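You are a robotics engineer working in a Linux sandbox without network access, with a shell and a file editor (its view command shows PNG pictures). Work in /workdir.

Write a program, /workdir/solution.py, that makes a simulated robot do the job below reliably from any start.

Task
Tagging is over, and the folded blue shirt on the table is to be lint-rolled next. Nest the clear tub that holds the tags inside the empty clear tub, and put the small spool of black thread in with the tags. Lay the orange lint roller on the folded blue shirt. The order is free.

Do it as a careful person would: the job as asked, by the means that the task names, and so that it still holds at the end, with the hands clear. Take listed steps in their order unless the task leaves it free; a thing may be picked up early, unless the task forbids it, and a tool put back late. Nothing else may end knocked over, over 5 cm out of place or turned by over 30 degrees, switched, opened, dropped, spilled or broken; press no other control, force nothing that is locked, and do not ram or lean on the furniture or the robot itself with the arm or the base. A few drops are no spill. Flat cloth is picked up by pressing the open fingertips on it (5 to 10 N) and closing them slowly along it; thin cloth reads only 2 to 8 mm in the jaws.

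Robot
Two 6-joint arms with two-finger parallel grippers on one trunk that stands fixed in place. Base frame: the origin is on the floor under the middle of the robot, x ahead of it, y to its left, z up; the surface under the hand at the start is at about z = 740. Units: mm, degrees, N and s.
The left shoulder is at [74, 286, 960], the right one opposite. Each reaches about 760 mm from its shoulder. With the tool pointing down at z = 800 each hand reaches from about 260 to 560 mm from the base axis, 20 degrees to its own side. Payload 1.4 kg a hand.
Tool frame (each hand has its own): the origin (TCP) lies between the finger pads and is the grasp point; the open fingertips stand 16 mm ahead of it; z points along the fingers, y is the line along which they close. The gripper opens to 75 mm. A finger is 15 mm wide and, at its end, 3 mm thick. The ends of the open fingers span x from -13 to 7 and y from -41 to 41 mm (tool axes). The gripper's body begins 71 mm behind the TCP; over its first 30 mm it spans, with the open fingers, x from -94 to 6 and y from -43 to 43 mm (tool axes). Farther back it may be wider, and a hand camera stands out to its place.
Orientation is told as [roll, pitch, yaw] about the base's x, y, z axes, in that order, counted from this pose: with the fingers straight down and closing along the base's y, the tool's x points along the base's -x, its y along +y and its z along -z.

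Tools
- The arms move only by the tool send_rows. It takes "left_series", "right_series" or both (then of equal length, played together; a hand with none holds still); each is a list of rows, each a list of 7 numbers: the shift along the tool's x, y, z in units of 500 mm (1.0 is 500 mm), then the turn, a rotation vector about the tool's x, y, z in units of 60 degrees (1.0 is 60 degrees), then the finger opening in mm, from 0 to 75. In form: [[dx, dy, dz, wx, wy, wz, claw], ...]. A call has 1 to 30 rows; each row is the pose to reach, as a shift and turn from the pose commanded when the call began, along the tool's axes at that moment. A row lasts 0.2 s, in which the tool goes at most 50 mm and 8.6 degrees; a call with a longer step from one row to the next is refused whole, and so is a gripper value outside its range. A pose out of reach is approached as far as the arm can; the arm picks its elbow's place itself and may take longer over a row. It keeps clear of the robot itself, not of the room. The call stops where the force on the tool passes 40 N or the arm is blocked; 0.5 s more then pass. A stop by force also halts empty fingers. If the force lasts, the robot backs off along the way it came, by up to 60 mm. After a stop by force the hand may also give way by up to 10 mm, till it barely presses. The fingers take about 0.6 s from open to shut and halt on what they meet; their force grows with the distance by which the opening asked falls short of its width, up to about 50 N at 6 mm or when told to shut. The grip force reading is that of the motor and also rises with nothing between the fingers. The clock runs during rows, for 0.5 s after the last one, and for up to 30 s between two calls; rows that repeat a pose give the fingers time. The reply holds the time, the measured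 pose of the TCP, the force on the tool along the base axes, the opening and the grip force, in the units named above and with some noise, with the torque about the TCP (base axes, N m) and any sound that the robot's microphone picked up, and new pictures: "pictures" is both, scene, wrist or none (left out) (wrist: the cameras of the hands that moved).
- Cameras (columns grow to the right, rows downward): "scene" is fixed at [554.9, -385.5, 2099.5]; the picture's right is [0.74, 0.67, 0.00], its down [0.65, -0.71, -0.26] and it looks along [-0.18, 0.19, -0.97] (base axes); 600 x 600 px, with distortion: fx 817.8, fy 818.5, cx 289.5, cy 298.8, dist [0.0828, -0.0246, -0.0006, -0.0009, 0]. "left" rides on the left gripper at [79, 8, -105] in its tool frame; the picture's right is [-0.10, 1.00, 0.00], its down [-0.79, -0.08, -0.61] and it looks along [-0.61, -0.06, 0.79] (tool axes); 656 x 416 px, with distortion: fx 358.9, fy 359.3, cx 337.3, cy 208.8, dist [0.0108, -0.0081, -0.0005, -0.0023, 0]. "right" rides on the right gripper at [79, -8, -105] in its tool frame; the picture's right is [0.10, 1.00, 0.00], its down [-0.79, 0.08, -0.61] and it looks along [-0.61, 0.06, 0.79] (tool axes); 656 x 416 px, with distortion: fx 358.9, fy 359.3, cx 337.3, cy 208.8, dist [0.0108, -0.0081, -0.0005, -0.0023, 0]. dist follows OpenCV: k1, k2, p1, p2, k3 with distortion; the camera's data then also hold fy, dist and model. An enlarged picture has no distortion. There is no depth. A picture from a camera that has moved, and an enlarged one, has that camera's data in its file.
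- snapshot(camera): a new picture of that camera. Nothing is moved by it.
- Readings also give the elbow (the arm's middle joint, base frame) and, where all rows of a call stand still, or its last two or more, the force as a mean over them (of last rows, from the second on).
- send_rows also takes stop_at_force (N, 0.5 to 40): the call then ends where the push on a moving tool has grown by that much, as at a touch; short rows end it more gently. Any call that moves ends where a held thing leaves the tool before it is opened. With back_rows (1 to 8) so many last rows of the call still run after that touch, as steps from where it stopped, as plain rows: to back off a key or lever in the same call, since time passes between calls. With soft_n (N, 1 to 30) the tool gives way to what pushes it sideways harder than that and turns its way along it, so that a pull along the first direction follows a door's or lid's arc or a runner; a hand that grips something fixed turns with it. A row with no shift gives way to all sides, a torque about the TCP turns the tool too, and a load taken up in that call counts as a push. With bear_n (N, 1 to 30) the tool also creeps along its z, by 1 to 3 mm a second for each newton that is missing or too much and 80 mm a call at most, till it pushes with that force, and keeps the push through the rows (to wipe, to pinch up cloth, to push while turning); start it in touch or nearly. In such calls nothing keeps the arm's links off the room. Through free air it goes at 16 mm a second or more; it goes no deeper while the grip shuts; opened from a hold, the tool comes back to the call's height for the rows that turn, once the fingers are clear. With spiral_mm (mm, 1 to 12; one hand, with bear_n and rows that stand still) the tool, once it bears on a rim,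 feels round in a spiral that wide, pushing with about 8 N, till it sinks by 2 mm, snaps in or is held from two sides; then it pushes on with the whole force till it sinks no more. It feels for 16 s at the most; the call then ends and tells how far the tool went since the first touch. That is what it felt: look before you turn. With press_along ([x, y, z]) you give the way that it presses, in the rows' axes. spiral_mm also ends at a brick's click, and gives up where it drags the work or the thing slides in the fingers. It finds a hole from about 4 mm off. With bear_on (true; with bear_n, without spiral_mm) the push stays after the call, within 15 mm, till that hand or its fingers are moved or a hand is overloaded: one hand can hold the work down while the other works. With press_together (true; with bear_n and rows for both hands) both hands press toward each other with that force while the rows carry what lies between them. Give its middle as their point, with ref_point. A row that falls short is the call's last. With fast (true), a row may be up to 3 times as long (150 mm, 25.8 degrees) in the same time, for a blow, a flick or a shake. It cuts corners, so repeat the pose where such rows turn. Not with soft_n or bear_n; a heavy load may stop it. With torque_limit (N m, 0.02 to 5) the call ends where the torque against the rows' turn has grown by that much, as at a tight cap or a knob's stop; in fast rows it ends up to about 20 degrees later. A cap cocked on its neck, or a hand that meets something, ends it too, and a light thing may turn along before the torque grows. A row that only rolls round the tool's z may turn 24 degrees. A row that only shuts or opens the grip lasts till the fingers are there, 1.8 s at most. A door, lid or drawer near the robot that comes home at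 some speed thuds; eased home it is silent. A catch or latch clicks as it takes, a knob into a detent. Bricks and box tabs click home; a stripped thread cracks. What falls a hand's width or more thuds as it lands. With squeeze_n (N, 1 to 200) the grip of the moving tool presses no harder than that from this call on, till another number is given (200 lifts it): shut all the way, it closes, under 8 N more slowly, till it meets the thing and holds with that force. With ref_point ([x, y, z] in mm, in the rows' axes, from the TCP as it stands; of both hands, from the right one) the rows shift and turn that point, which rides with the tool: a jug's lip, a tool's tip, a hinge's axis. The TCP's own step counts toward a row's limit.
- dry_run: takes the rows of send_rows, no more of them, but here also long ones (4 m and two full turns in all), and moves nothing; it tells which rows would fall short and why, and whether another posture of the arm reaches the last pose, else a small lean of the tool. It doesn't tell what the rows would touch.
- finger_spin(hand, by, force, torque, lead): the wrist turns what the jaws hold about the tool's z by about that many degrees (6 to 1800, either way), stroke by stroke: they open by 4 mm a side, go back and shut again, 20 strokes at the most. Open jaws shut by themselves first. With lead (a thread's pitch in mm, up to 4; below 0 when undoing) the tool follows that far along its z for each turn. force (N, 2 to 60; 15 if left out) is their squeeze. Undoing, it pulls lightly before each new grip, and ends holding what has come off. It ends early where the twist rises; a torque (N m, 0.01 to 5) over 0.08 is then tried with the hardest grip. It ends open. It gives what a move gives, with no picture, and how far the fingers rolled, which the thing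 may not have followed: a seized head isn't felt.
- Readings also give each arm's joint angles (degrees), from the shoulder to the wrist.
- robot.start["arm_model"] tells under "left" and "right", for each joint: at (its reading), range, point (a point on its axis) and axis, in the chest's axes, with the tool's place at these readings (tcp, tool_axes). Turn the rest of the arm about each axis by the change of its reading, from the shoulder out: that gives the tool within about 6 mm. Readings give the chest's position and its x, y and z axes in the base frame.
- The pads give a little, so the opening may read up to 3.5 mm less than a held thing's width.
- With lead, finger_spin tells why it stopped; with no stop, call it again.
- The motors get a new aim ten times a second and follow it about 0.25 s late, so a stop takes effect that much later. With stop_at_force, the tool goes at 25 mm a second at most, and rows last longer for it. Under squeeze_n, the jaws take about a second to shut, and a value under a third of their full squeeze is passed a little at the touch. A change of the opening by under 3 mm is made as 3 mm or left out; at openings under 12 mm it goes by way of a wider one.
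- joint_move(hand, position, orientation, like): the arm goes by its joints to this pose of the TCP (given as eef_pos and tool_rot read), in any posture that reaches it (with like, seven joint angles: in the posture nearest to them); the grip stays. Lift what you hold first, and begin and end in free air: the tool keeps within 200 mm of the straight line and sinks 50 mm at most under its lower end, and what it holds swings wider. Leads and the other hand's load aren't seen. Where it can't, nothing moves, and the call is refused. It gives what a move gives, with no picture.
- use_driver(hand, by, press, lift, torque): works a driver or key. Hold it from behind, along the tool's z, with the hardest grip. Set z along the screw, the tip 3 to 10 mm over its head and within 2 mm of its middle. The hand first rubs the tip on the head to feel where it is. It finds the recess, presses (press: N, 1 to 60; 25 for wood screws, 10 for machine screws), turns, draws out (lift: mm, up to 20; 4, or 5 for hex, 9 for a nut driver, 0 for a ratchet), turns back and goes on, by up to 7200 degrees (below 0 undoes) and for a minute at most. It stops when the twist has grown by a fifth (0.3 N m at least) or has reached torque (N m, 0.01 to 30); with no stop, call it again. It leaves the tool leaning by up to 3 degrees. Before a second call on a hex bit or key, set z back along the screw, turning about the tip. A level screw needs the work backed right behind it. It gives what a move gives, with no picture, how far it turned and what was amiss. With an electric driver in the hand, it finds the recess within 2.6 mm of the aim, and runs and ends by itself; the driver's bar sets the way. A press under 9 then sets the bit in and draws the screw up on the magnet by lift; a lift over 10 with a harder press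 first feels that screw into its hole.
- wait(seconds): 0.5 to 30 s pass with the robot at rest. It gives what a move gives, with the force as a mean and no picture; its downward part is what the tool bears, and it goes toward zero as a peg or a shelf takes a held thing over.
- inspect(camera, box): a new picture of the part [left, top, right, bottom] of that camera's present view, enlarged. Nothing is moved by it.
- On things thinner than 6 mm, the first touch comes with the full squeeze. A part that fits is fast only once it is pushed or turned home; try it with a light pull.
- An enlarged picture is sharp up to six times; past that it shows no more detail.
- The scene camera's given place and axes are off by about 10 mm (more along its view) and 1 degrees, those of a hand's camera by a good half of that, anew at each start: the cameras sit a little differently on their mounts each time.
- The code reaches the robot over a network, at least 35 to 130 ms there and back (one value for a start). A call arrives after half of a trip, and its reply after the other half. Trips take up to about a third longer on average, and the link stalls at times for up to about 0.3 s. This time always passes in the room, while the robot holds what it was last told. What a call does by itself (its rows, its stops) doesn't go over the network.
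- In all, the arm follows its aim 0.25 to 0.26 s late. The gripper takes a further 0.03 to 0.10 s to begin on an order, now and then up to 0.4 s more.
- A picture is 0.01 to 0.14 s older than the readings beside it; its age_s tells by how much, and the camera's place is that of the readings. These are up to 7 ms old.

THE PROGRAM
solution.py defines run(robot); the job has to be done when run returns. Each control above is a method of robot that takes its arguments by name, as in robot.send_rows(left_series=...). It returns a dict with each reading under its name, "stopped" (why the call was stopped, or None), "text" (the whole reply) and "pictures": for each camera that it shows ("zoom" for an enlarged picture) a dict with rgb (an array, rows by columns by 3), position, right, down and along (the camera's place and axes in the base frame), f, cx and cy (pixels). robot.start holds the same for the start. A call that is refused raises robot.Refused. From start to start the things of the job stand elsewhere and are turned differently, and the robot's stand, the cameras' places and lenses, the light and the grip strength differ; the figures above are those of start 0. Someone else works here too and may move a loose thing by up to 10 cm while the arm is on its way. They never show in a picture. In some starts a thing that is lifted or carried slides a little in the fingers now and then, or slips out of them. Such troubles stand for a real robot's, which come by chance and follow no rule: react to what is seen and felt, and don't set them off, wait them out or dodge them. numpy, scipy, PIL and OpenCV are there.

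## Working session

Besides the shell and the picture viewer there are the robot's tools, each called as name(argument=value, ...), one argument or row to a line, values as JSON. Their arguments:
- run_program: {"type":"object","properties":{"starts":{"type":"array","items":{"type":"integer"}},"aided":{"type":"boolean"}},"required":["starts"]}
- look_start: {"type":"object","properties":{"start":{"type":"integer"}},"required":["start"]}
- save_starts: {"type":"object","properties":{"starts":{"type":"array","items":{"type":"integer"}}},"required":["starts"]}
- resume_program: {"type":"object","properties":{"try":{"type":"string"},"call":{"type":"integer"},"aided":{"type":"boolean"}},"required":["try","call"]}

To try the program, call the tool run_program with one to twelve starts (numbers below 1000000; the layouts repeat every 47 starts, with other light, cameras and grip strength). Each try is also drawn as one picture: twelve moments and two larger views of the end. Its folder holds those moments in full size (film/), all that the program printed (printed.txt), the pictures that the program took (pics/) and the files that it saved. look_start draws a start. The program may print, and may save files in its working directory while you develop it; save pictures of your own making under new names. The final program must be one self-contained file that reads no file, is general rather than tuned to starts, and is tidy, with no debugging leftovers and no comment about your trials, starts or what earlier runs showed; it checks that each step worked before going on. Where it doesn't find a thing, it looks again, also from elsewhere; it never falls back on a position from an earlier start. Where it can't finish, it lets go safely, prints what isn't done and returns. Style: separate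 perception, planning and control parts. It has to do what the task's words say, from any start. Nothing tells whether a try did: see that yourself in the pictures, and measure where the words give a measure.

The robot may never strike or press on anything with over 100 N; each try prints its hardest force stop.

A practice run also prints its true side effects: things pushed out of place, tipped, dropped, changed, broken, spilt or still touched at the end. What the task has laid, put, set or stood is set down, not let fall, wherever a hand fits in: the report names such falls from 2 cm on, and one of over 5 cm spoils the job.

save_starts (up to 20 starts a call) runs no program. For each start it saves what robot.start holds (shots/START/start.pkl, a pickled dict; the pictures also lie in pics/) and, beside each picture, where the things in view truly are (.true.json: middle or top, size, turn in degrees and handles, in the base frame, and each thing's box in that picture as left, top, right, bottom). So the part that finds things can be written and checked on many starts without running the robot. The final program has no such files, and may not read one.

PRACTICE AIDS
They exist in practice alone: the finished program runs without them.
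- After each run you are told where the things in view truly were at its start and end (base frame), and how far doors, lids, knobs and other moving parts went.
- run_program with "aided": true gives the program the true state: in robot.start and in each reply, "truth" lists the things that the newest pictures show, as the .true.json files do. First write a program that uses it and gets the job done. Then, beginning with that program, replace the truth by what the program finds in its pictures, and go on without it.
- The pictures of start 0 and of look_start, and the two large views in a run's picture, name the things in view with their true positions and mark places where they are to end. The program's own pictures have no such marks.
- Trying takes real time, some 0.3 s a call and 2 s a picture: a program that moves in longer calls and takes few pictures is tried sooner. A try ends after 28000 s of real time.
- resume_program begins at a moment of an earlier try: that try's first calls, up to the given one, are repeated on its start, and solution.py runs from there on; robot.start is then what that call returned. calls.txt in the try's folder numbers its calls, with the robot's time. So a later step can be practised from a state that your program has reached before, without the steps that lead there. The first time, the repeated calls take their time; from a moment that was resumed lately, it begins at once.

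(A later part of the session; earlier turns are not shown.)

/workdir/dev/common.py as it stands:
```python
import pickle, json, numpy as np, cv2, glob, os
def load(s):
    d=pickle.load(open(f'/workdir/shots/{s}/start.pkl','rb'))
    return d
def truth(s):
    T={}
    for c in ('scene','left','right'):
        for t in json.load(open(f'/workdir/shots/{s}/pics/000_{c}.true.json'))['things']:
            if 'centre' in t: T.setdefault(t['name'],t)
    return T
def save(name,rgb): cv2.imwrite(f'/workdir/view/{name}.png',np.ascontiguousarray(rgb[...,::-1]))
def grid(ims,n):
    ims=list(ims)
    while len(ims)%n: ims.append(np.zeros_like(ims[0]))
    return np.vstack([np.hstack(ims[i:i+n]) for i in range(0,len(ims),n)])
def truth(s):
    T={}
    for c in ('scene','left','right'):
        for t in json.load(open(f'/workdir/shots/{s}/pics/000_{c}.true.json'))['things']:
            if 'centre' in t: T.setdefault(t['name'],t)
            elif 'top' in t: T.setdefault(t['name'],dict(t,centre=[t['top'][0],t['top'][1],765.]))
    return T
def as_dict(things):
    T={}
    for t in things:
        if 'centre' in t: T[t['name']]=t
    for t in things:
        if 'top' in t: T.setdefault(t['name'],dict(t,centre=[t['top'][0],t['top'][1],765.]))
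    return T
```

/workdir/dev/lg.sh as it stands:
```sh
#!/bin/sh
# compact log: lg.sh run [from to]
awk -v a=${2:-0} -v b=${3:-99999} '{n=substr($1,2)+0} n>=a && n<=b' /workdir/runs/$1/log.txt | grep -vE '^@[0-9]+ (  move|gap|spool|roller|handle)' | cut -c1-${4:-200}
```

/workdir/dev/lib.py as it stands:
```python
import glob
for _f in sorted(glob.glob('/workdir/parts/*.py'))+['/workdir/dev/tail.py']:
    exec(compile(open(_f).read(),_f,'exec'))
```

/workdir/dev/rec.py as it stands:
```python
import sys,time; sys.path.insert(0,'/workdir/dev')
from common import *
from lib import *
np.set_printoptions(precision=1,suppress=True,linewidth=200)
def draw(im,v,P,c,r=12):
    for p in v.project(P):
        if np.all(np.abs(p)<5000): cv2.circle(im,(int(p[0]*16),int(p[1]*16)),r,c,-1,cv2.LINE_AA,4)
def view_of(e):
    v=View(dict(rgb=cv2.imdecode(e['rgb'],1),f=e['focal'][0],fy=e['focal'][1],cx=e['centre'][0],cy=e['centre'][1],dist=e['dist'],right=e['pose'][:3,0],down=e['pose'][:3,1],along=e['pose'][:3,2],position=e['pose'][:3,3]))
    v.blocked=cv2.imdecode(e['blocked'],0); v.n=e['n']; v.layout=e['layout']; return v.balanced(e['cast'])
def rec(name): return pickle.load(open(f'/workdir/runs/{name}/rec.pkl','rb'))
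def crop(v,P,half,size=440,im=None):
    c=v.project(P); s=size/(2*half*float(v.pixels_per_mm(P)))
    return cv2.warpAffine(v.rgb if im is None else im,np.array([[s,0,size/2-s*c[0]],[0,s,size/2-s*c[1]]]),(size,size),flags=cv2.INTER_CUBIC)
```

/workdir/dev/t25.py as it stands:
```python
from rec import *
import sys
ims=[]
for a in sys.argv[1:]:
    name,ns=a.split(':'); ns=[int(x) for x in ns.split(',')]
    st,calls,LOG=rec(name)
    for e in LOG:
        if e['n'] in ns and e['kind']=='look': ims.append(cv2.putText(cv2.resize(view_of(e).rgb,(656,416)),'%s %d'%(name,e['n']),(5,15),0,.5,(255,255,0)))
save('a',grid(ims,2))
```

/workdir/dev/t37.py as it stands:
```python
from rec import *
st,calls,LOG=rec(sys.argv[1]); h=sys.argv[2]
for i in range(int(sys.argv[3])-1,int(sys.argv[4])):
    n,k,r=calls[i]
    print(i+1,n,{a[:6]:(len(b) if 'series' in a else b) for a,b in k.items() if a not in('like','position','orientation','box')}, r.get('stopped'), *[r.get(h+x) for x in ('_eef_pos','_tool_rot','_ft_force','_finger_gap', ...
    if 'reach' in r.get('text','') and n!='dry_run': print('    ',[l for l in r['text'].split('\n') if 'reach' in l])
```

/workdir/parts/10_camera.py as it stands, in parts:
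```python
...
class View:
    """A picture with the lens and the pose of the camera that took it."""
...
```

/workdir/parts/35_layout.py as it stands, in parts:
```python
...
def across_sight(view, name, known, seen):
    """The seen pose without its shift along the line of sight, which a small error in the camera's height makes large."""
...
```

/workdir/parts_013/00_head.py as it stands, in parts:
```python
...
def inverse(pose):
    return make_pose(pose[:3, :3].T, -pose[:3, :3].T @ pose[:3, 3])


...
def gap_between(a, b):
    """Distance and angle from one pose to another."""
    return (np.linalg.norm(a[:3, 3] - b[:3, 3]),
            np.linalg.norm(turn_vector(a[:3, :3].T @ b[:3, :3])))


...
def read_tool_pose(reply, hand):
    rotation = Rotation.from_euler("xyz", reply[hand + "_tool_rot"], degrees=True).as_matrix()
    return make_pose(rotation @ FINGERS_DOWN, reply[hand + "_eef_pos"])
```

run_program(
  starts=[11,20,17,22,23,24],
)

```text
start 11: the program ran to its end; ended at 158 s after 127 calls; force stops 0; side effects: none; picture: runs/015_start11/film.png
truly, at the start (base frame, mm): tag tub middle [367.0, -186.0, 765.0], turned -173.0 degrees; lower plastic tub top [395.0, 166.0, 742.0], turned 159.0 degrees; thread spool middle [330.0, -318.0, 761.0], turned 43.0 degrees; tag tub top [367.0, -186.0, 742.0], turned -173.0 degrees; lint roller middle [627.0, -148.0, 763.0], turned -177.0 degrees; folded blue shirt middle [453.0, -531.0, 742.0], its own corners [[560.0, -487.0, 741.0], [568.0, -539.0, 741.0], [534.0, -443.0, 742.0], [558.0, -588.0, 743.0]], 30% lying open; hank of tag string middle [383.0, -239.0, 753.0]; tag string middle [340.0, -227.0, 748.0]; bare black tag card middle [358.0, -204.0, 746.0], turned -174.0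 degrees; bare black tag card middle [358.0, -206.0, 745.0], turned -170.0 degrees; strung brown hang tag middle [368.0, -197.0, 747.0], turned 92.0 degrees; length of tag string middle [354.0, -127.0, 744.0]; bare black tag card middle [355.0, -182.0, 745.0], turned -173.0 degrees; bare black tag card middle [354.0, -176.0, 743.0], turned -172.0 degrees; strung black hang tag middle [364.0, -164.0, 747.0], turned -87.0 degrees; tag string middle [390.0, -138.0, 746.0]
truly, at the end (base frame, mm): tag tub middle [391.0, 163.0, 781.0], turned 156.0 degrees; lower plastic tub top [393.0, 164.0, 742.0], turned 157.0 degrees; thread spool middle [388.0, 166.0, 785.0], turned 5.0 degrees; tag tub top [391.0, 163.0, 758.0], turned 156.0 degrees; lint roller middle [451.0, -534.0, 766.0], turned 116.0 degrees; folded blue shirt middle [453.0, -530.0, 742.0], its own corners [[559.0, -486.0, 741.0], [568.0, -538.0, 741.0], [534.0, -443.0, 742.0], [558.0, -587.0, 743.0]], 30% lying open; sticky roll middle [373.0, -571.0, 766.0], turned to -13.2 degrees (shut 0.0, open 360.0); shirt button middle [496.0, -522.0, 746.0], turned -80.0 degrees
truly, parts that move: sticky roll turns from 0 (shut) to 360 (open) degrees: -5.9 at the start, -14 to -5.9 on the way, -13.2 at the end
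The job is done.
real 537 s, cpu 65 s

start 20: the program ran to its end; ended at 155 s after 124 calls; force stops 0; side effects: none; picture: runs/015_start20/film.png
truly, at the start (base frame, mm): tag tub middle [427.0, -12.0, 765.0], turned 81.0 degrees; thread spool middle [335.0, -120.0, 761.0], turned -167.0 degrees; tag tub top [427.0, -12.0, 742.0], turned 81.0 degrees; lint roller middle [528.0, -194.0, 763.0], turned -106.0 degrees; folded blue shirt middle [453.0, -431.0, 742.0], its own corners [[560.0, -387.0, 741.0], [568.0, -439.0, 741.0], [534.0, -343.0, 742.0], [558.0, -488.0, 743.0]], 30% lying open; tag string middle [395.0, 25.0, 748.0]; hank of tag string middle [371.0, -13.0, 753.0]; bare black tag card middle [412.0, 2.0, 746.0], turned 80.0 degrees; bare black tag card middle [410.0, 2.0, 745.0], turned 84.0 degrees; strung brown hang tag middle [416.0, -10.0, 747.0], turned -13.0 degrees; bare black tag card middle [441.0, -3.0, 743.0], turned 82.0 degrees; strung black hang tag middle [449.0, -15.0, 747.0], turned 167.0 degrees; length of tag string middle [488.0, -16.0, 744.0]; tag string middle [467.0, -47.0, 746.0]; lower plastic tub middle [493.0, 242.0, 765.0], turned 79.0 degrees; shirt button middle [400.0, -439.0, 744.0], turned -81.0 degrees
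truly, at the end (base frame, mm): tag tub middle [490.0, 247.0, 781.0], turned 77.0 degrees; lower plastic tub top [491.0, 246.0, 742.0], turned 77.0 degrees; thread spool middle [492.0, 258.0, 785.0], turned -179.0 degrees; tag tub top [490.0, 247.0, 758.0], turned 77.0 degrees; lint roller middle [460.0, -432.0, 766.0], turned -100.0 degrees; folded blue shirt middle [453.0, -431.0, 742.0], its own corners [[560.0, -387.0, 741.0], [568.0, -439.0, 741.0], [534.0, -343.0, 742.0], [558.0, -488.0, 743.0]], 30% lying open; shirt button middle [401.0, -440.0, 744.0], turned -81.0 degrees; shirt button middle [497.0, -424.0, 746.0], turned -81.0 degrees
truly, parts that move: sticky roll turns from 0 (shut) to 360 (open) degrees: -5.9 at the start, -50 to -5.9 on the way, -50 at the end; kitchen scale tare button slides from 0 (shut) to 2 (open) mm: -0 at the start, -0 to -0 on the way, -0 at the end
The job is done.
real 503 s, cpu 73 s

start 17: the program ran to its end; ended at 327 s after 217 calls; force stops 0; side effects: none; picture: runs/015_start17/film.png
truly, at the start (base frame, mm): tag tub middle [545.0, -105.0, 765.0], turned 94.0 degrees; lower plastic tub top [465.0, 86.0, 742.0], turned -172.0 degrees; thread spool middle [326.0, -168.0, 761.0], turned -26.0 degrees; tag tub top [545.0, -105.0, 742.0], turned 94.0 degrees; lint roller middle [541.0, -318.0, 763.0], turned -91.0 degrees; folded blue shirt middle [453.0, -531.0, 742.0], its own corners [[560.0, -486.0, 741.0], [568.0, -539.0, 741.0], [534.0, -443.0, 742.0], [558.0, -588.0, 743.0]], 30% lying open; hank of tag string middle [491.0, -117.0, 753.0]; shirt button middle [400.0, -539.0, 744.0], turned -81.0 degrees; tag string middle [506.0, -77.0, 748.0]; strung brown hang tag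 middle [534.0, -106.0, 747.0], turned -1.0 degrees; lower plastic tub middle [465.0, 86.0, 765.0], turned -172.0 degrees; bare black tag card middle [527.0, -95.0, 746.0], turned 93.0 degrees; bare black tag card middle [526.0, -95.0, 743.0], turned 94.0 degrees; shirt button middle [497.0, -524.0, 746.0], turned -81.0 degrees; bare black tag card middle [556.0, -93.0, 743.0], turned 94.0 degrees; strung black hang tag middle [568.0, -104.0, 747.0], turned 179.0 degrees
truly, at the end (base frame, mm): tag tub middle [456.0, 47.0, 806.0], turned -3.0 degrees; lower plastic tub top [460.0, 76.0, 742.0], turned -174.0 degrees; thread spool middle [443.0, 107.0, 784.0], turned -158.0 degrees; tag tub top [458.0, 38.0, 785.0], turned -3.0 degrees; lint roller middle [456.0, -531.0, 766.0], turned -101.0 degrees; folded blue shirt middle [453.0, -531.0, 742.0], its own corners [[560.0, -487.0, 741.0], [568.0, -539.0, 741.0], [535.0, -443.0, 742.0], [558.0, -588.0, 743.0]], 30% lying open; shirt button middle [401.0, -540.0, 744.0], turned -81.0 degrees; shirt button middle [497.0, -524.0, 746.0], turned -81.0 degrees; sticky roll middle [540.0, -548.0, 767.0], turned to -277.5 degrees (shut 0.0, open 360.0)
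truly, parts that move: sticky roll turns from 0 (shut) to 360 (open) degrees: -5.9 at the start, -277.5 to -5.9 on the way, -277.5 at the end
Trouble: the empty tub isn't seen where it was.
Trouble: the tag tub isn't seen where it was.
Trouble: the left arm stopped: stopped in row 18 (left hand): the held thing left the tool; the commanded pose is now the measured one.
Trouble: the roller isn't seen where it was.
Trouble: the tag tub isn't seen where it was.
Trouble: the fingers have caught more than they should of the tag tub.
Trouble: no arm has a way to move the tag tub.
Not done, or not seen to be done: nest the tag tub in the empty tub.
real 892 s, cpu 206 s

start 22: the program ran to its end; ended at 150 s after 123 calls; force stops 0; side effects: none; picture: runs/015_start22/film.png
truly, at the start (base frame, mm): tag tub middle [485.0, -1.0, 765.0], turned -137.0 degrees; lower plastic tub top [372.0, 229.0, 742.0], turned -164.0 degrees; thread spool middle [289.0, -128.0, 761.0], turned -17.0 degrees; tag tub top [485.0, -1.0, 742.0], turned -137.0 degrees; lint roller middle [467.0, -190.0, 763.0], turned -90.0 degrees; folded blue shirt middle [403.0, -431.0, 742.0], its own corners [[510.0, -387.0, 741.0], [518.0, -439.0, 741.0], [484.0, -343.0, 742.0], [508.0, -488.0, 743.0]], 30% lying open; lower plastic tub middle [372.0, 229.0, 765.0], turned -164.0 degrees; tag string middle [487.0, -50.0, 748.0]; sticky roll middle [552.0, -190.0, 763.0], turned to -5.9 degrees (shut 0.0, open 360.0); bare black tag card middle [473.0, -5.0, 745.0], turned -136.0 degrees; bare black tag card middle [488.0, -21.0, 746.0], turned -138.0 degrees; bare black tag card middle [468.0, 0.0, 743.0], turned -136.0 degrees; bare black tag card middle [490.0, -23.0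, 745.0], turned -134.0 degrees; strung brown hang tag middle [493.0, -9.0, 747.0], turned 128.0 degrees; strung black hang tag middle [469.0, 15.0, 747.0], turned -51.0 degrees; length of tag string middle [439.0, 39.0, 744.0]
truly, at the end (base frame, mm): tag tub middle [372.0, 229.0, 781.0], turned -164.0 degrees; lower plastic tub top [373.0, 229.0, 742.0], turned -164.0 degrees; thread spool middle [369.0, 227.0, 785.0], turned -20.0 degrees; tag tub top [372.0, 229.0, 758.0], turned -164.0 degrees; lint roller middle [409.0, -424.0, 766.0], turned -101.0 degrees; folded blue shirt middle [403.0, -431.0, 742.0], its own corners [[510.0, -387.0, 741.0], [518.0, -439.0, 741.0], [484.0, -343.0, 742.0], [508.0, -488.0, 743.0]], 30% lying open; shirt button middle [350.0, -440.0, 744.0], turned -81.0 degrees; shirt button middle [447.0, -424.0, 746.0], turned -81.0 degrees; sticky roll middle [493.0, -441.0, 767.0], turned to -33.6 degrees (shut 0.0, open 360.0); length of tag string middle [348.0, 286.0, 760.0]; tag string middle [386.0, 278.0, 763.0]; strung black hang tag middle [366.0, 250.0, 763.0], turned -79.0 degrees; bare black tag card middle [357.0, 237.0, 759.0], turned -164.0 degrees
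truly, parts that move: sticky roll turns from 0 (shut) to 360 (open) degrees: -5.9 at the start, -33.8 to -5.9 on the way, -33.6 at the end
The job is done.
real 488 s, cpu 67 s

start 23: the program ran to its end; ended at 151 s after 128 calls; force stops 0; side effects: none; picture: runs/015_start23/film.png
truly, at the start (base frame, mm): tag tub middle [538.0, -72.0, 765.0], turned 84.0 degrees; lower plastic tub top [434.0, 135.0, 742.0], turned 122.0 degrees; thread spool middle [358.0, -198.0, 761.0], turned 177.0 degrees; tag tub top [538.0, -72.0, 742.0], turned 84.0 degrees; lint roller middle [583.0, -253.0, 763.0], turned -101.0 degrees; folded blue shirt middle [503.0, -481.0, 742.0], its own corners [[610.0, -437.0, 741.0], [618.0, -489.0, 741.0], [584.0, -393.0, 742.0], [608.0, -538.0, 743.0]], 30% lying open; lower plastic tub middle [434.0, 135.0, 765.0], turned 122.0 degrees; hank of tag string middle [482.0, -75.0, 753.0]; tag string middle [504.0, -37.0, 748.0]; bare black tag card middle [520.0, -59.0, 745.0], turned 86.0 degrees; bare black tag card middle [522.0, -59.0, 746.0], turned 83.0 degrees; strung brown hang tag middle [527.0, -71.0, 747.0], turned -11.0 degrees; bare black tag card middle [551.0, -62.0, 743.0], turned 84.0 degrees; shirt button middle [450.0, -489.0, 744.0], turned -81.0 degrees; strung black hang tag middle [560.0, -75.0, 747.0], turned 169.0 degrees; tag string middle [579.0, -105.0, 746.0]
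truly, at the end (base frame, mm): tag tub middle [435.0, 135.0, 781.0], turned 122.0 degrees; lower plastic tub top [437.0, 134.0, 742.0], turned 121.0 degrees; thread spool middle [427.0, 147.0, 785.0], turned -152.0 degrees; tag tub top [435.0, 135.0, 758.0], turned 122.0 degrees; lint roller middle [510.0, -477.0, 766.0], turned -100.0 degrees; folded blue shirt middle [503.0, -481.0, 742.0], its own corners [[610.0, -437.0, 741.0], [618.0, -489.0, 741.0], [584.0, -393.0, 742.0], [608.0, -538.0, 743.0]], 30% lying open; shirt button middle [451.0, -490.0, 744.0], turned -81.0 degrees
truly, parts that move: sticky roll turns from 0 (shut) to 360 (open) degrees: -5.9 at the start, -63 to -5.9 on the way, -63 at the end; kitchen scale tare button slides from 0 (shut) to 2 (open) mm: -0 at the start, -0 to -0 on the way, -0 at the end
The job is done.
real 475 s, cpu 62 s

start 24: the program ran to its end; ended at 300 s after 198 calls; force stops 0; side effects: none; picture: runs/015_start24/film.png
truly, at the start (base frame, mm): tag tub middle [429.0, -134.0, 765.0], turned -101.0 degrees; lower plastic tub top [332.0, 144.0, 742.0], turned 164.0 degrees; thread spool middle [317.0, -292.0, 761.0], turned -89.0 degrees; tag tub top [429.0, -134.0, 742.0], turned -101.0 degrees; lint roller middle [511.0, -303.0, 763.0], turned -91.0 degrees; folded blue shirt middle [403.0, -531.0, 742.0], its own corners [[510.0, -486.0, 741.0], [518.0, -539.0, 741.0], [484.0, -443.0, 742.0], [508.0, -588.0, 743.0]], 30% lying open; tag string middle [390.0, -98.0, 746.0]; length of tag string middle [369.0, -128.0, 744.0]; lower plastic tub middle [332.0, 144.0, 765.0], turned 164.0 degrees; strung black hang tag middle [407.0, -130.0, 747.0], turned -15.0 degrees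; bare black tag card middle [415.0, -143.0, 743.0], turned -100.0 degrees; bare black tag card middle [421.0, -144.0, 745.0], turned -101.0 degrees; strung brown hang tag middle [440.0, -136.0, 747.0], turned 164.0 degrees; bare black tag card middle [444.0, -148.0, 746.0], turned -102.0 degrees; bare black tag card middle [446.0, -149.0, 745.0], turned -98.0 degrees; tag string middle [460.0, -171.0, 748.0]
truly, at the end (base frame, mm): tag tub middle [331.0, 144.0, 781.0], turned -16.0 degrees; lower plastic tub top [332.0, 143.0, 742.0], turned 163.0 degrees; thread spool middle [315.0, 92.0, 774.0], turned -131.0 degrees; tag tub top [331.0, 144.0, 758.0], turned -16.0 degrees; lint roller middle [412.0, -530.0, 766.0], turned -99.0 degrees; folded blue shirt middle [403.0, -531.0, 742.0], its own corners [[510.0, -486.0, 741.0], [518.0, -539.0, 741.0], [484.0, -443.0, 742.0], [508.0, -588.0, 743.0]], 30% lying open; shirt button middle [351.0, -539.0, 744.0], turned -81.0 degrees; shirt button middle [447.0, -524.0, 746.0], turned -81.0 degrees; sticky roll middle [496.0, -544.0, 767.0], turned to -58.6 degrees (shut 0.0, open 360.0)
truly, parts that move: sticky roll turns from 0 (shut) to 360 (open) degrees: -5.9 at the start, -58.6 to -5.9 on the way, -58.6 at the end; kitchen scale tare button slides from 0 (shut) to 2 (open) mm: -0 at the start, -0 to -0 on the way, -0 at the end
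Not done, or not seen to be done: put the spool in with the tags.
real 755 s, cpu 127 s
```

```bash
cd /workdir
dev/lg.sh 015_start17 25 999 190 | grep -vE ' (lay|sight) '
```

```text
@26 look right 0.85 [-0.7 -0.2 -0.4] 0.30 left 0.54 3
@27 lookout ()
@29 look right 0.85 [1.6 0.6 -1.4] 0.22 left 0.73 3
@29 confirm tag tub [0.6 1.0 0.0] 0.00 0.93 0.71
@32 down [-1.6 0.4 0.2] 25.1 (1.30 0.60 2.50)
@45 tubs (((empty tub) [460.5 85.5] 0.96 1.00) ((tag tub) [542.5 -105.0] 0.94 1.00) ((empty tub tag tub) [543.5 -105.5] 0.80 1.00))
@45 layout {empty tub: [465.5 87.7 740.0], tag tub: [546.4 -103.3 740.0], spool: [545.1 -103.3 769.3], roller: [627.9 -318.4 740.0], shirt: [455.7 -532.7]} (True False False)
@45 plan tag tub left Nesting False 2.68 5.5 tilt 27.1 [536.0 -45.3 789.6] [460.5 85.5 760.5] (865.0 866.0 866.0 866.0 866.0 866.0)
@48 look left 0.37 [0.0 0.0 0.0] 0.00 left 0.00 2
@48 confirm empty tub [-7.4 -2.4 0.0] 4.5 0.06 0.12
@48 tubs ()
@49 TROUBLE the empty tub isn't seen where it was
@58 tubs (((empty tub) [460.5 85.5] 0.96 1.00) ((tag tub) [542.5 -105.0] 0.94 1.00) ((empty tub tag tub) [543.5 -105.5] 0.80 1.00))
@58 layout {empty tub: [465.5 87.7 740.0], tag tub: [546.4 -103.3 740.0], spool: [545.0 -103.3 769.3], roller: [627.9 -318.4 740.0], shirt: [455.7 -532.7]} (True False False)
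@58 plan tag tub left Nesting False 3.1 5.5 tilt 34.3 [533.6 -45.6 789.1] [460.5 85.5 760.5] (864.0 865.0 865.0 865.0 865.0 865.0)
@61 look left 0.82 [-29.4 4.9 -29.8] 6.8 left 38.9 3
@61 confirm empty tub [-0.3 -9.0 0.0] 3.0 0.19 0.38
@61 tubs ()
@61 plan tag tub left Nesting False 3.1 5.5 tilt 34.3 [533.6 -45.6 789.1] [460.5 85.5 760.5] (864.0 865.0 865.0 865.0 865.0 865.0)
@64 look left 0.90 [-1.2 5.3 -3.1] 0.83 left 0.77 4
@64 confirm tag tub [0.0 0.5 0.0] 0.00 0.92 0.67
@68 look left 0.75 [2.2 0.2 0.8] 0.59 left 1.13 5
@68 confirm tag tub [0.9 5.5 0.0] 0.50 0.78 0.60
@68 tubs (((tag tub) [536.8 -104.6] 0.78 0.60) ((empty tub tag tub) [536.8 -103.6] 0.77 0.56) ((empty tub) [457.3 83.4] 0.96 0.29))
@71 TROUBLE the tag tub isn't seen where it was
@80 tubs (((empty tub) [460.5 85.5] 0.96 1.00) ((tag tub) [542.5 -105.0] 0.94 1.00) ((empty tub tag tub) [543.5 -105.5] 0.80 1.00))
@80 layout {empty tub: [465.5 87.7 740.0], tag tub: [546.4 -103.3 740.0], spool: [545.1 -103.3 769.3], roller: [627.9 -318.4 740.0], shirt: [455.7 -532.7]} (True False False)
@80 plan tag tub left Nesting False 3.1 5.5 tilt 27.1 [521.0 -46.4 789.6] [460.5 85.5 760.5] (865.0 866.0 866.0 866.0 866.0 866.0)
@83 look left 0.32 [0.0 0.0 0.0] 0.00 left 0.00 6
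@83 confirm empty tub [11.8 -5.3 0.0] 2.00 0.24 0.33
@83 tubs ()
@83 plan tag tub left Nesting False 3.1 5.5 tilt 27.1 [521.0 -46.4 789.6] [460.5 85.5 760.5] (865.0 866.0 866.0 866.0 866.0 866.0)
@86 look left 0.88 [3.2 -2.6 6.7] 1.38 left 7.0 7
@86 confirm tag tub [5.6 -6.4 0.0] 0.00 0.23 0.75
@86 tubs (((empty tub) [428.0 57.0] 0.96 0.25))
@90 look left 0.81 [-1.0 1.9 0.0] 0.21 left 1.39 7
@90 confirm tag tub [-0.5 -0.5 0.0] 0.00 0.89 0.65
@97 look left None [0.0 0.0 0.0] 0.00 left 0.00 7
@97 held [0.9 -0.8 -0.2] [1.0 -0.5 -0.5] 0.90 0.49
@98 nger_gap: 75.0
@102 TROUBLE the left arm stopped: stopped in row 18 (left hand): the held thing left the tool; the commanded pose is now the measured one
@111 tubs ()
@111 pair [457.3 65.5 766.8] 5.5 0.87 0.98 [457.4 86.2] 0.87 0.96
@111 layout {tag tub: [462.2 67.7 766.8], empty tub: [462.3 88.4 740.0], spool: [447.0 121.6 783.6], roller: [627.9 -318.4 740.0], shirt: [455.7 -532.7]} (True False False)
@111 plan roller right Laying False 0.67 26.0 tilt 12.0 [518.9 -318.1 766.5] [539.4 -547.5 744.0] (819.0 819.0 819.0 819.0 819.0)
@114 look right 0.91 [0.8 2.4 0.2] 0.46 left 1.05 4
@114 confirm roller [0.1 1.8 0.0] 0.18 0.87 1.00
@118 look right 0.86 [1.2 0.5 0.3] 0.33 left 0.82 5
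@118 confirm roller [3.8 9.1 0.0] 1.31 0.25 0.79
@121 TROUBLE the roller isn't seen where it was
@130 tubs ()
@130 pair [457.1 65.5 766.0] 5.6 0.87 0.98 [457.3 86.2] 0.87 0.96
@130 layout {tag tub: [462.0 67.7 766.0], empty tub: [462.3 88.4 740.0], spool: [446.7 121.9 782.7], roller: [738.3 -327.4 740.0], shirt: [455.7 -532.7]} (True False False)
@130 plan roller right Laying False 1.64 26.0 tilt 24.0 [622.0 -314.5 764.3] [539.4 -547.5 744.0] (816.0 817.0 817.0 817.0 817.0)
@133 look right 0.87 [-0.2 -0.1 0.6] 0.39 left 0.44 6
@133 confirm roller [-0.5 1.4 0.0] 0.67 0.80 1.00
@137 look right 0.80 [0.5 0.7 0.3] 0.19 left 0.70 7
@137 confirm roller [-0.9 0.1 0.0] 1.04 0.51 1.00
@144 look right 0.78 [0.1 0.3 -1.0] 0.33 left 0.81 7
@148 down [1.6 -1.1 -1.9] 25.5 (2.50 -1.50 2.70)
@161 tubs ()
@161 pair [454.9 68.2 759.9] 4.1 0.87 0.98 [457.3 86.1] 0.86 0.96
@161 layout {tag tub: [459.7 70.4 759.9], empty tub: [462.3 88.3 740.0], spool: [445.5 123.4 778.0], roller: [540.9 -549.6 740.0], shirt: [455.6 -533.1]} (True False True)
@161 plan tag tub left Nesting False 0.00 5.5 tilt 14.7 [394.2 63.4 808.0] [457.3 86.1 760.5] (870.0)
@164 look left 0.88 [-1.1 -0.8 -1.3] 0.40 left 0.78 7
@164 confirm tag tub [3.5 1.5 7.0] 9.3 0.49 0.52
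@164 tubs ()
@165 TROUBLE the tag tub isn't seen where it was
@174 tubs ()
@174 pair [457.8 54.9 768.0] 16.4 0.95 0.67 [457.3 86.0] 0.96 0.85
@183 tubs ()
@183 pair [455.1 68.1 760.7] 4.2 0.87 0.98 [457.3 86.2] 0.87 0.98
@183 layout {tag tub: [460.0 70.3 760.7], empty tub: [462.3 88.3 740.0], roller: [540.9 -549.6 740.0], shirt: [455.7 -533.1], spool: [445.7 123.1 778.7]} (True False True)
@183 plan tag tub left Nesting False 0.16 5.5 tilt 18.6 [394.2 65.8 809.0] [457.3 86.2 760.5] (871.0)
@186 look left 0.86 [-0.3 -0.7 -0.5] 0.34 left 0.62 7
@186 confirm tag tub [5.2 8.9 7.5] 5.3 0.47 0.52
@186 tubs ()
@190 look left 0.86 [0.3 -0.2 -0.2] 0.16 left 0.27 7
@190 confirm tag tub [3.6 -2.2 1.6] 8.6 0.47 0.56
@190 tubs ()
@199 TROUBLE the fingers have caught more than they should of the tag tub
@208 tubs (((tag tub) [455.5 76.0] 0.77 0.92))
@208 pair [440.4 57.2 739.6] 8.6 0.84 0.79 [455.4 76.0] 0.89 0.85
@208 layout {tag tub: [445.2 59.4 739.6], empty tub: [460.3 78.2 740.0], spool: [434.3 118.7 752.8], roller: [540.9 -549.6 740.0], shirt: [455.7 -533.1]} (True False True)
@208 TROUBLE no arm has a way to move the tag tub
@217 tubs (((tag tub) [455.5 76.0] 0.77 0.92))
@217 pair [442.7 55.6 744.7] 10.1 0.85 0.79 [455.3 76.0] 0.90 0.85
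@217 layout {tag tub: [447.5 57.9 744.7], empty tub: [460.3 78.2 740.0], spool: [435.2 117.7 756.2], roller: [540.9 -549.6 740.0], shirt: [455.7 -533.1]} (True False True)
```

```bash
cd /workdir/dev && ./lg.sh 015_start17 0 24 200; python3 t37.py 015_start17 left 46 49 | cut -c1-250; python3 t37.py 015_start17 left 59 64 | cut -c1-250;  python3 t37.py 015_start17 left 81 86 | cut -c1-250; python3 t25.py 015_start17:9,48,61,64,83,86
```

```text
@11 height [460.9 85.2 734.0] 0.96 1.00 733.4 0.90
@11 height [542.4 -105.5 734.0] 0.95 1.00 731.7 0.72
@11 platform [-4.5 -4.7] 0.31 0.59 1.00 66
@11 tubs (((empty tub) [460.5 85.5] 0.96 1.00) ((tag tub) [542.0 -105.5] 0.94 1.00) ((empty tub tag tub) [542.5 -106.0] 0.80 0.98))
@11 look left 0.86 [-0.8 -8.3 6.0] 7.3 left 0.26 1
@11 look right 0.84 [-1.7 2.2 6.3] 1.69 left 0.45 1
@11 layout {empty tub: [465.5 87.7 740.0], tag tub: [545.9 -103.8 740.0], spool: [326.1 -166.9 761.3], roller: [627.9 -318.4 740.0], shirt: [455.7 -532.7]} (False False False)
@11 plan spool right Move False 0.34 28.0 tilt 8.0 [321.8 -167.0 767.7] [542.0 -105.5 769.3] (800.0 844.0 844.0 844.0)
@14 look right 0.81 [-0.0 0.2 0.2] 0.63 left 0.03 2
@14 confirm spool [-0.2 -0.1 0.0] 0.09 0.93 1.00
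@14 sight 75.8 [0.0 -0.0 -0.0]
@18 look right 0.77 [0.1 -0.2 0.3] 0.10 left 0.28 3
@18 confirm spool [-0.0 0.2 0.0] 0.10 0.93 1.00
@18 sight 71.9 [-0.0 0.0 0.0]
right_grip_force: 0.0
right_joint angles: [-69.8, 13.5, 0.0, 87.6, 78.9, 89.9, 0.4]
right_elbow: [88.3, -376.0, 1217.0]
left joints allow a turn about the tool's z of: [60.0, -180.0]
chest position: [-0.1, 0.1, 960.0]
chest axes: [[1.0, 0.0, 0.0], [0.0, 1.0, 0.0], [0.0, 0.0, 1.0]]
stopped in row 18 (left hand): the held thing left the tool; the commanded pose is now the measured one
46 joint_move {'hand': 'left'} None [541.5, 112.5, 897.1] [-5.8, -29.6, -78.7] [-13.3, 1.3, -3.2] 75.0 [16.1, 60.5, 0.0, 32.8, 77.7, 61.1, -61.8]
47 wait {'second': 0.5} None [565.8, 105.9, 903.3] [0.9, -32.4, -82.1] [-17.7, 2.6, -5.7] 75.0 [16.1, 60.2, 0.0, 32.8, 71.7, 61.1, -61.8]
48 snapshot {'camera': 'left'} None
49 joint_move {'hand': 'left'} None [168.1, 590.4, 983.8] [-0.1, -3.6, 69.2] [1.9, 6.2, 0.3] 75.0 [-69.6, 14.6, 0.0, 86.6, 75.1, 89.9, -0.4]
59 joint_move {'hand': 'left'} None [529.4, 126.9, 900.8] [-8.2, -36.2, -76.5] [-11.9, 1.7, -3.3] 75.0 [12.6, 51.3, 0.0, 50.8, 68.7, 54.0, -63.5]
60 wait {'second': 0.5} None [525.0, 128.0, 895.7] [-9.8, -35.5, -75.6] [-12.9, 1.4, -1.9] 75.0 [12.7, 51.8, 0.0, 50.9, 69.6, 54.0, -63.6]
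61 snapshot {'camera': 'left'} None
62 joint_move {'hand': 'left'} None [499.8, -47.4, 907.0] [-24.0, -34.1, 16.4] [5.3, -5.4, 1.7] 75.0 [38.4, 38.2, 0.0, 77.6, 24.5, 100.6, 43.5]
63 wait {'second': 0.5} None [497.3, -47.5, 903.8] [-23.6, -33.8, 15.9] [5.1, -4.1, 0.0] 75.0 [38.6, 38.2, 0.0, 78.1, 24.4, 100.6, 43.5]
64 snapshot {'camera': 'left'} None
81 joint_move {'hand': 'left'} None [532.0, 129.5, 901.2] [-6.3, -29.3, -78.2] [-15.0, 1.5, -1.6] 75.0 [14.6, 55.2, 0.0, 41.9, 75.2, 61.0, -63.2]
82 wait {'second': 0.5} None [543.0, 126.9, 902.1] [-3.4, -30.5, -79.6] [-15.3, 2.3, -4.4] 75.0 [14.5, 54.9, 0.0, 42.3, 72.2, 61.0, -63.2]
83 snapshot {'camera': 'left'} None
84 joint_move {'hand': 'left'} None [490.2, -50.5, 895.8] [-21.3, -25.5, 12.3] [10.1, -7.0, -0.7] 75.0 [37.2, 43.4, 0.0, 68.2, 35.8, 93.9, 43.5]
85 wait {'second': 0.5} None [494.1, -52.5, 903.9] [-22.8, -26.4, 13.0] [6.5, -5.2, 2.2] 75.0 [37.1, 42.7, 0.0, 68.3, 34.8, 93.8, 43.5]
86 snapshot {'camera': 'left'} None
```

View /workdir/view/a.png

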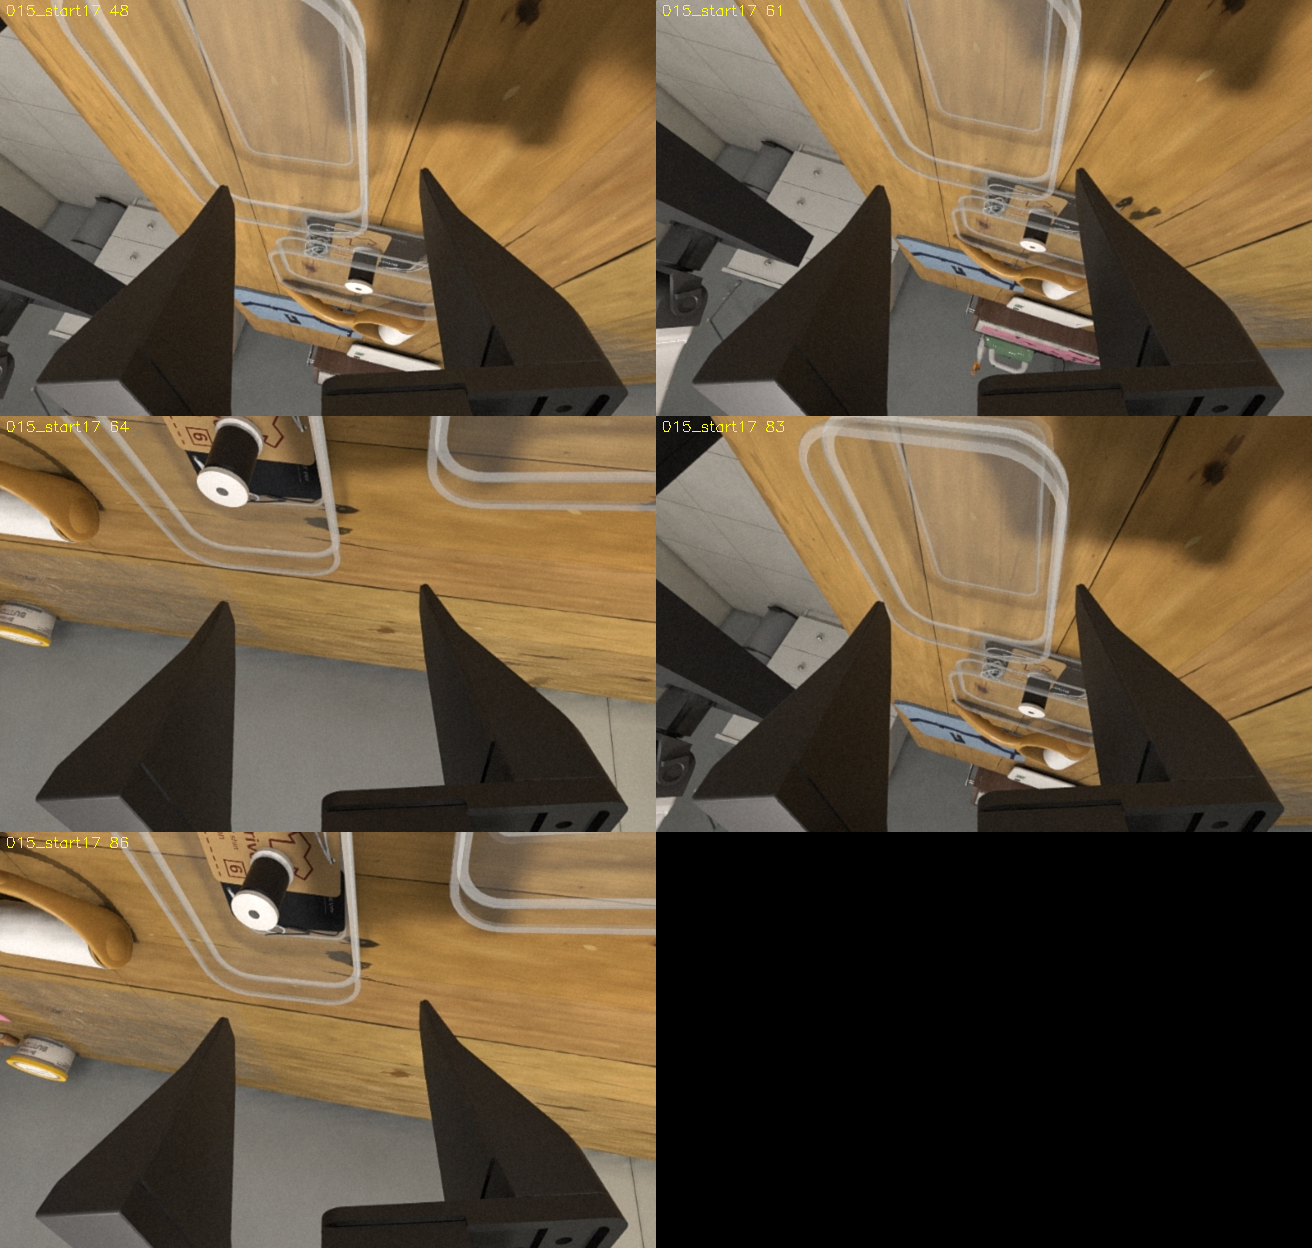

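```bash
cd /workdir/dev && cat > t70.py <<'E'
# is the arm at rest at a look? move reply -> wait reply -> picture pose
from rec import *
import glob
for d in sorted(glob.glob('../runs/01[4-9]_*')+glob.glob('../runs/02*_*')) if len(sys.argv)<2 else ['../runs/'+a for a in sys.argv[1:]]:
    name=d.split('/')[-1]; st,calls,LOG=rec(name)
    for e in LOG:
        if e['kind']!='look' or e['n']<12 or calls[e['n']-1][0]!='snapshot': continue
        h=calls[e['n']-1][1]['camera']; 
        if h=='scene': continue
        M=inverse(View(st['pictures'][h]).read_pose)@read_tool_pose(st,h)
        i=e['n']-2
        while calls[i][0] in('wait',): i-=1
        if h+'_eef_pos' not in calls[i][2]: continue
        a=read_tool_pose(calls[i][2],h); b=read_tool_pose(calls[e['n']-2][2],h); c=e['read_pose']@M
        g1,g2=gap_between(a,b),gap_between(b,c)
        if g2[0]>0.8 or g1[0]>6: print(name,e['n'],h,calls[i][0],'move->wait %.1f  wait->pic %.1f'%(g1[0],g2[0]),calls[e['n']-2][2][h+'_joint angles'],calls[e['n']-2][2][h+'_ft_force'])
E
python3 t70.py
```

```text
014_start11 52 right joint_move move->wait 0.3  wait->pic 1.5 [65.9, 45.5, 0.0, 63.8, 41.5, 101.5, -4.2] [-3.3, -5.2, -0.7]
014_start11 55 right joint_move move->wait 0.3  wait->pic 1.4 [13.9, -15.5, 0.0, 141.9, 35.6, 68.2, -78.4] [1.9, 1.5, 1.0]
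014_start11 59 right send_rows move->wait 0.1  wait->pic 1.5 [17.4, -10.9, 0.0, 149.8, 20.3, 69.8, -72.9] [-0.7, -1.4, 1.3]
014_start11 67 right send_rows move->wait 0.2  wait->pic 1.3 [23.6, -2.8, 0.0, 149.5, 10.7, 71.6, -66.8] [-0.4, 0.7, -3.5]
014_start11 72 right send_rows move->wait 0.0  wait->pic 0.9 [43.5, 39.7, 0.0, 77.2, 33.6, 89.9, -24.4] [3.6, 4.2, -1.0]
014_start11 75 right send_rows move->wait 0.4  wait->pic 1.3 [65.2, 55.6, 0.0, 50.2, 45.0, 99.8, -5.7] [-0.2, -0.9, 0.6]
014_start11 82 right send_rows move->wait 0.2  wait->pic 0.9 [65.2, 57.4, 0.0, 58.7, 33.8, 100.8, -6.7] [-4.2, -5.8, 3.7]
014_start11 85 right send_rows move->wait 0.1  wait->pic 1.0 [65.1, 55.1, 0.0, 53.8, 41.5, 100.1, -7.0] [-0.1, -0.2, -2.4]
014_start11 90 right send_rows move->wait 0.3  wait->pic 1.3 [42.3, 35.8, 0.0, 83.8, 26.6, 86.5, -26.2] [4.6, 3.5, -0.8]
014_start11 93 right send_rows move->wait 0.1  wait->pic 1.3 [64.7, 47.0, 0.0, 67.5, 32.2, 98.5, -7.1] [-2.7, -6.1, -1.0]
014_start11 100 right send_rows move->wait 0.2  wait->pic 1.2 [64.9, 50.9, 0.0, 72.5, 22.8, 99.9, -7.4] [-0.9, -1.8, 4.3]
014_start11 103 right send_rows move->wait 0.1  wait->pic 1.1 [64.8, 48.3, 0.0, 67.7, 30.9, 99.6, -7.6] [-0.6, 0.0, -1.8]
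014_start11 108 right send_rows move->wait 1.6  wait->pic 1.2 [40.9, 35.4, 0.0, 85.9, 26.2, 83.6, -26.6] [3.2, 3.3, -0.9]
014_start11 111 right send_rows move->wait 0.0  wait->pic 1.3 [63.4, 44.8, 0.0, 71.4, 29.8, 95.1, -7.8] [-3.0, -5.7, -1.4]
014_start11 116 right send_rows move->wait 0.2  wait->pic 1.3 [64.4, 48.4, 0.0, 78.1, 17.9, 97.5, -8.0] [0.6, 0.1, 1.8]
014_start11 132 right joint_move move->wait 1.1  wait->pic 1.2 [23.2, 54.1, 0.0, 49.1, 52.4, 97.4, -66.7] [-6.7, -2.7, -1.6]
014_start11 136 right send_rows move->wait 0.2  wait->pic 1.5 [22.8, 56.0, 0.0, 60.9, 38.4, 97.7, -67.0] [-0.1, 0.0, 1.2]
014_start11 145 right send_rows move->wait 0.2  wait->pic 1.2 [22.1, 65.3, 0.0, 50.7, 40.9, 97.1, -67.8] [5.2, 1.7, -3.2]
014_start19 51 right joint_move move->wait 0.9  wait->pic 1.0 [60.2, 50.5, 0.0, 53.1, 68.8, 99.2, -20.7] [-3.3, -6.6, -1.1]
014_start19 54 right joint_move move->wait 0.0  wait->pic 1.1 [35.1, 9.0, 0.0, 119.0, 40.3, 94.4, -52.1] [2.5, 3.1, -0.9]
014_start19 58 right send_rows move->wait 0.2  wait->pic 1.4 [35.1, 12.8, 0.0, 124.1, 31.4, 94.7, -51.5] [-0.2, 1.1, 2.9]
014_start19 67 right send_rows move->wait 0.1  wait->pic 1.1 [33.6, 17.8, 0.0, 124.5, 25.6, 94.3, -53.0] [0.2, 0.3, -2.8]
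014_start19 72 right send_rows move->wait 6.8  wait->pic 1.0 [43.7, 60.2, 0.0, 40.6, 69.4, 96.9, -37.3] [-3.1, -4.8, -1.7]
014_start19 75 right send_rows move->wait 0.1  wait->pic 0.9 [59.1, 51.4, 0.0, 59.1, 61.8, 99.6, -22.3] [3.7, 6.1, 0.1]
014_start19 95 right joint_move move->wait 0.4  wait->pic 1.0 [24.4, 43.9, 0.0, 70.4, 34.0, 101.9, -61.9] [-4.4, -0.7, 0.3]
014_start19 108 right send_rows move->wait 0.2  wait->pic 0.9 [22.4, 58.9, 0.0, 65.8, 24.5, 101.2, -63.5] [3.9, 1.9, -3.0]
014_start20 14 right joint_move move->wait 0.4  wait->pic 1.2 [39.1, 19.0, 0.0, 106.3, 53.0, 88.3, -64.4] [1.4, 0.9, 1.3]
014_start20 18 right send_rows move->wait 1.4  wait->pic 0.9 [39.7, 24.5, 0.0, 112.2, 42.8, 88.0, -63.7] [-1.0, -2.5, 0.9]
014_start20 26 right send_rows move->wait 0.1  wait->pic 1.0 [39.7, 28.0, 0.0, 113.9, 37.5, 87.9, -63.8] [0.0, 0.0, -2.4]
014_start20 31 right send_rows move->wait 0.0  wait->pic 0.9 [39.5, 48.9, 0.0, 64.4, 66.0, 88.0, -56.9] [5.6, 4.2, 0.4]
014_start6 52 left joint_move move->wait 6.3  wait->pic 0.8 [71.8, 41.9, 0.0, 69.6, 55.4, 100.3, -35.2] [0.9, -3.5, 0.2]
014_start6 68 left send_rows move->wait 8.6  wait->pic 0.5 [22.1, 60.4, 0.0, 37.1, 66.4, 97.4, -51.2] [-12.5, 5.6, -3.0]
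014_start6 71 left send_rows move->wait 3.7  wait->pic 1.8 [37.3, 39.9, 0.0, 77.5, 47.7, 101.2, -36.3] [5.1, -4.5, 0.4]
014_start6 103 left send_rows move->wait 15.5  wait->pic 0.4 [19.0, 63.5, 0.0, 32.5, 70.2, 99.0, -54.6] [-11.3, 3.9, -1.8]
014_start6 173 right joint_move move->wait 0.3  wait->pic 1.0 [13.8, 49.5, 0.0, 58.6, 73.9, 89.7, -76.9] [-4.8, -1.1, -0.9]
014_start6 177 right send_rows move->wait 0.2  wait->pic 1.0 [12.9, 52.6, 0.0, 65.6, 64.7, 89.4, -78.0] [-2.7, -0.3, 1.9]
015_start11 51 right joint_move move->wait 0.2  wait->pic 1.0 [66.5, 45.1, 0.0, 63.4, 41.8, 101.1, -3.7] [-2.7, -5.7, -0.4]
015_start11 54 right joint_move move->wait 0.1  wait->pic 1.7 [15.5, -16.2, 0.0, 142.0, 35.2, 69.3, -75.8] [3.4, 2.0, 1.3]
015_start11 58 right send_rows move->wait 0.1  wait->pic 1.2 [15.8, -10.9, 0.0, 149.1, 22.2, 68.7, -75.4] [0.3, -0.1, 2.0]
015_start11 66 right send_rows move->wait 0.1  wait->pic 1.5 [22.2, -3.4, 0.0, 149.3, 12.6, 71.3, -68.1] [0.6, -0.1, -3.0]
015_start11 71 right send_rows move->wait 0.0  wait->pic 1.2 [49.1, 40.0, 0.0, 76.9, 33.5, 93.9, -19.3] [3.1, 5.9, -1.4]
015_start11 74 right send_rows move->wait 0.2  wait->pic 1.0 [65.0, 54.1, 0.0, 53.0, 43.4, 100.0, -6.2] [-0.8, -2.9, -0.2]
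015_start11 80 right send_rows move->wait 0.1  wait->pic 1.0 [64.9, 57.5, 0.0, 59.5, 33.0, 100.0, -6.2] [-2.7, -6.9, 2.0]
015_start11 96 right joint_move move->wait 2.4  wait->pic 1.2 [23.1, 52.7, 0.0, 51.8, 51.0, 97.3, -66.6] [-7.1, -1.7, -0.5]
015_start11 100 right send_rows move->wait 0.4  wait->pic 1.1 [22.9, 55.6, 0.0, 61.6, 38.6, 97.7, -67.2] [0.3, 0.3, 1.6]
015_start11 107 right send_rows move->wait 0.1  wait->pic 1.3 [22.1, 64.4, 0.0, 52.2, 40.1, 97.2, -67.5] [3.3, 1.4, -2.4]
015_start17 14 right joint_move move->wait 0.3  wait->pic 1.1 [11.8, 10.8, 0.0, 120.3, 49.5, 81.5, 88.2] [4.0, 0.3, -1.0]
015_start17 26 right send_rows move->wait 0.1  wait->pic 1.0 [13.8, 20.8, 0.0, 127.8, 31.7, 81.9, 90.8] [0.2, 0.3, -1.8]
015_start17 29 right send_rows move->wait 0.4  wait->pic 0.9 [14.8, 64.1, 0.0, 40.3, 74.8, 82.4, 102.5] [-7.3, -3.0, -1.3]
015_start17 48 left joint_move move->wait 25.9  wait->pic 2.0 [16.1, 60.2, 0.0, 32.8, 71.7, 61.1, -61.8] [-17.7, 2.6, -5.7]
015_start17 61 left joint_move move->wait 6.8  wait->pic 0.9 [12.7, 51.8, 0.0, 50.9, 69.6, 54.0, -63.6] [-12.9, 1.4, -1.9]
015_start17 64 left joint_move move->wait 4.1  wait->pic 0.8 [38.6, 38.2, 0.0, 78.1, 24.4, 100.6, 43.5] [5.1, -4.1, 0.0]
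015_start17 68 left send_rows move->wait 0.2  wait->pic 0.9 [38.8, 40.6, 0.0, 84.2, 14.6, 100.2, 44.1] [0.2, 1.1, 1.9]
015_start17 83 left joint_move move->wait 11.3  wait->pic 1.4 [14.5, 54.9, 0.0, 42.3, 72.2, 61.0, -63.2] [-15.3, 2.3, -4.4]
015_start17 86 left joint_move move->wait 9.2  wait->pic 0.8 [37.1, 42.7, 0.0, 68.3, 34.8, 93.8, 43.5] [6.5, -5.2, 2.2]
015_start23 51 left joint_move move->wait 0.1  wait->pic 1.0 [19.1, 1.7, 0.0, 127.1, 25.4, 98.6, 52.1] [2.7, -1.2, 0.4]
015_start23 67 left send_rows move->wait 0.1  wait->pic 0.9 [30.6, 59.6, 0.0, 55.1, 37.4, 87.2, 28.0] [1.7, -1.5, -2.9]
015_start24 49 right joint_move move->wait 0.2  wait->pic 0.9 [71.3, 43.8, 0.0, 64.7, 52.0, 99.6, -0.8] [-1.6, -4.6, -0.3]
015_start24 69 right send_rows move->wait 0.5  wait->pic 1.2 [51.7, 43.7, 0.0, 69.4, 45.8, 94.1, -19.1] [2.7, 3.2, -0.1]
015_start24 72 right send_rows move->wait 0.1  wait->pic 0.8 [69.2, 50.9, 0.0, 58.0, 51.8, 99.1, -2.4] [-2.1, -7.0, -1.2]
015_start24 76 right send_rows move->wait 0.2  wait->pic 1.0 [69.4, 54.1, 0.0, 64.3, 42.5, 100.1, -2.2] [0.4, -0.3, 3.1]
015_start24 107 right joint_move move->wait 0.1  wait->pic 0.9 [44.5, 6.8, 0.0, 109.2, 61.6, 87.5, 5.6] [3.7, 2.0, -0.2]
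```

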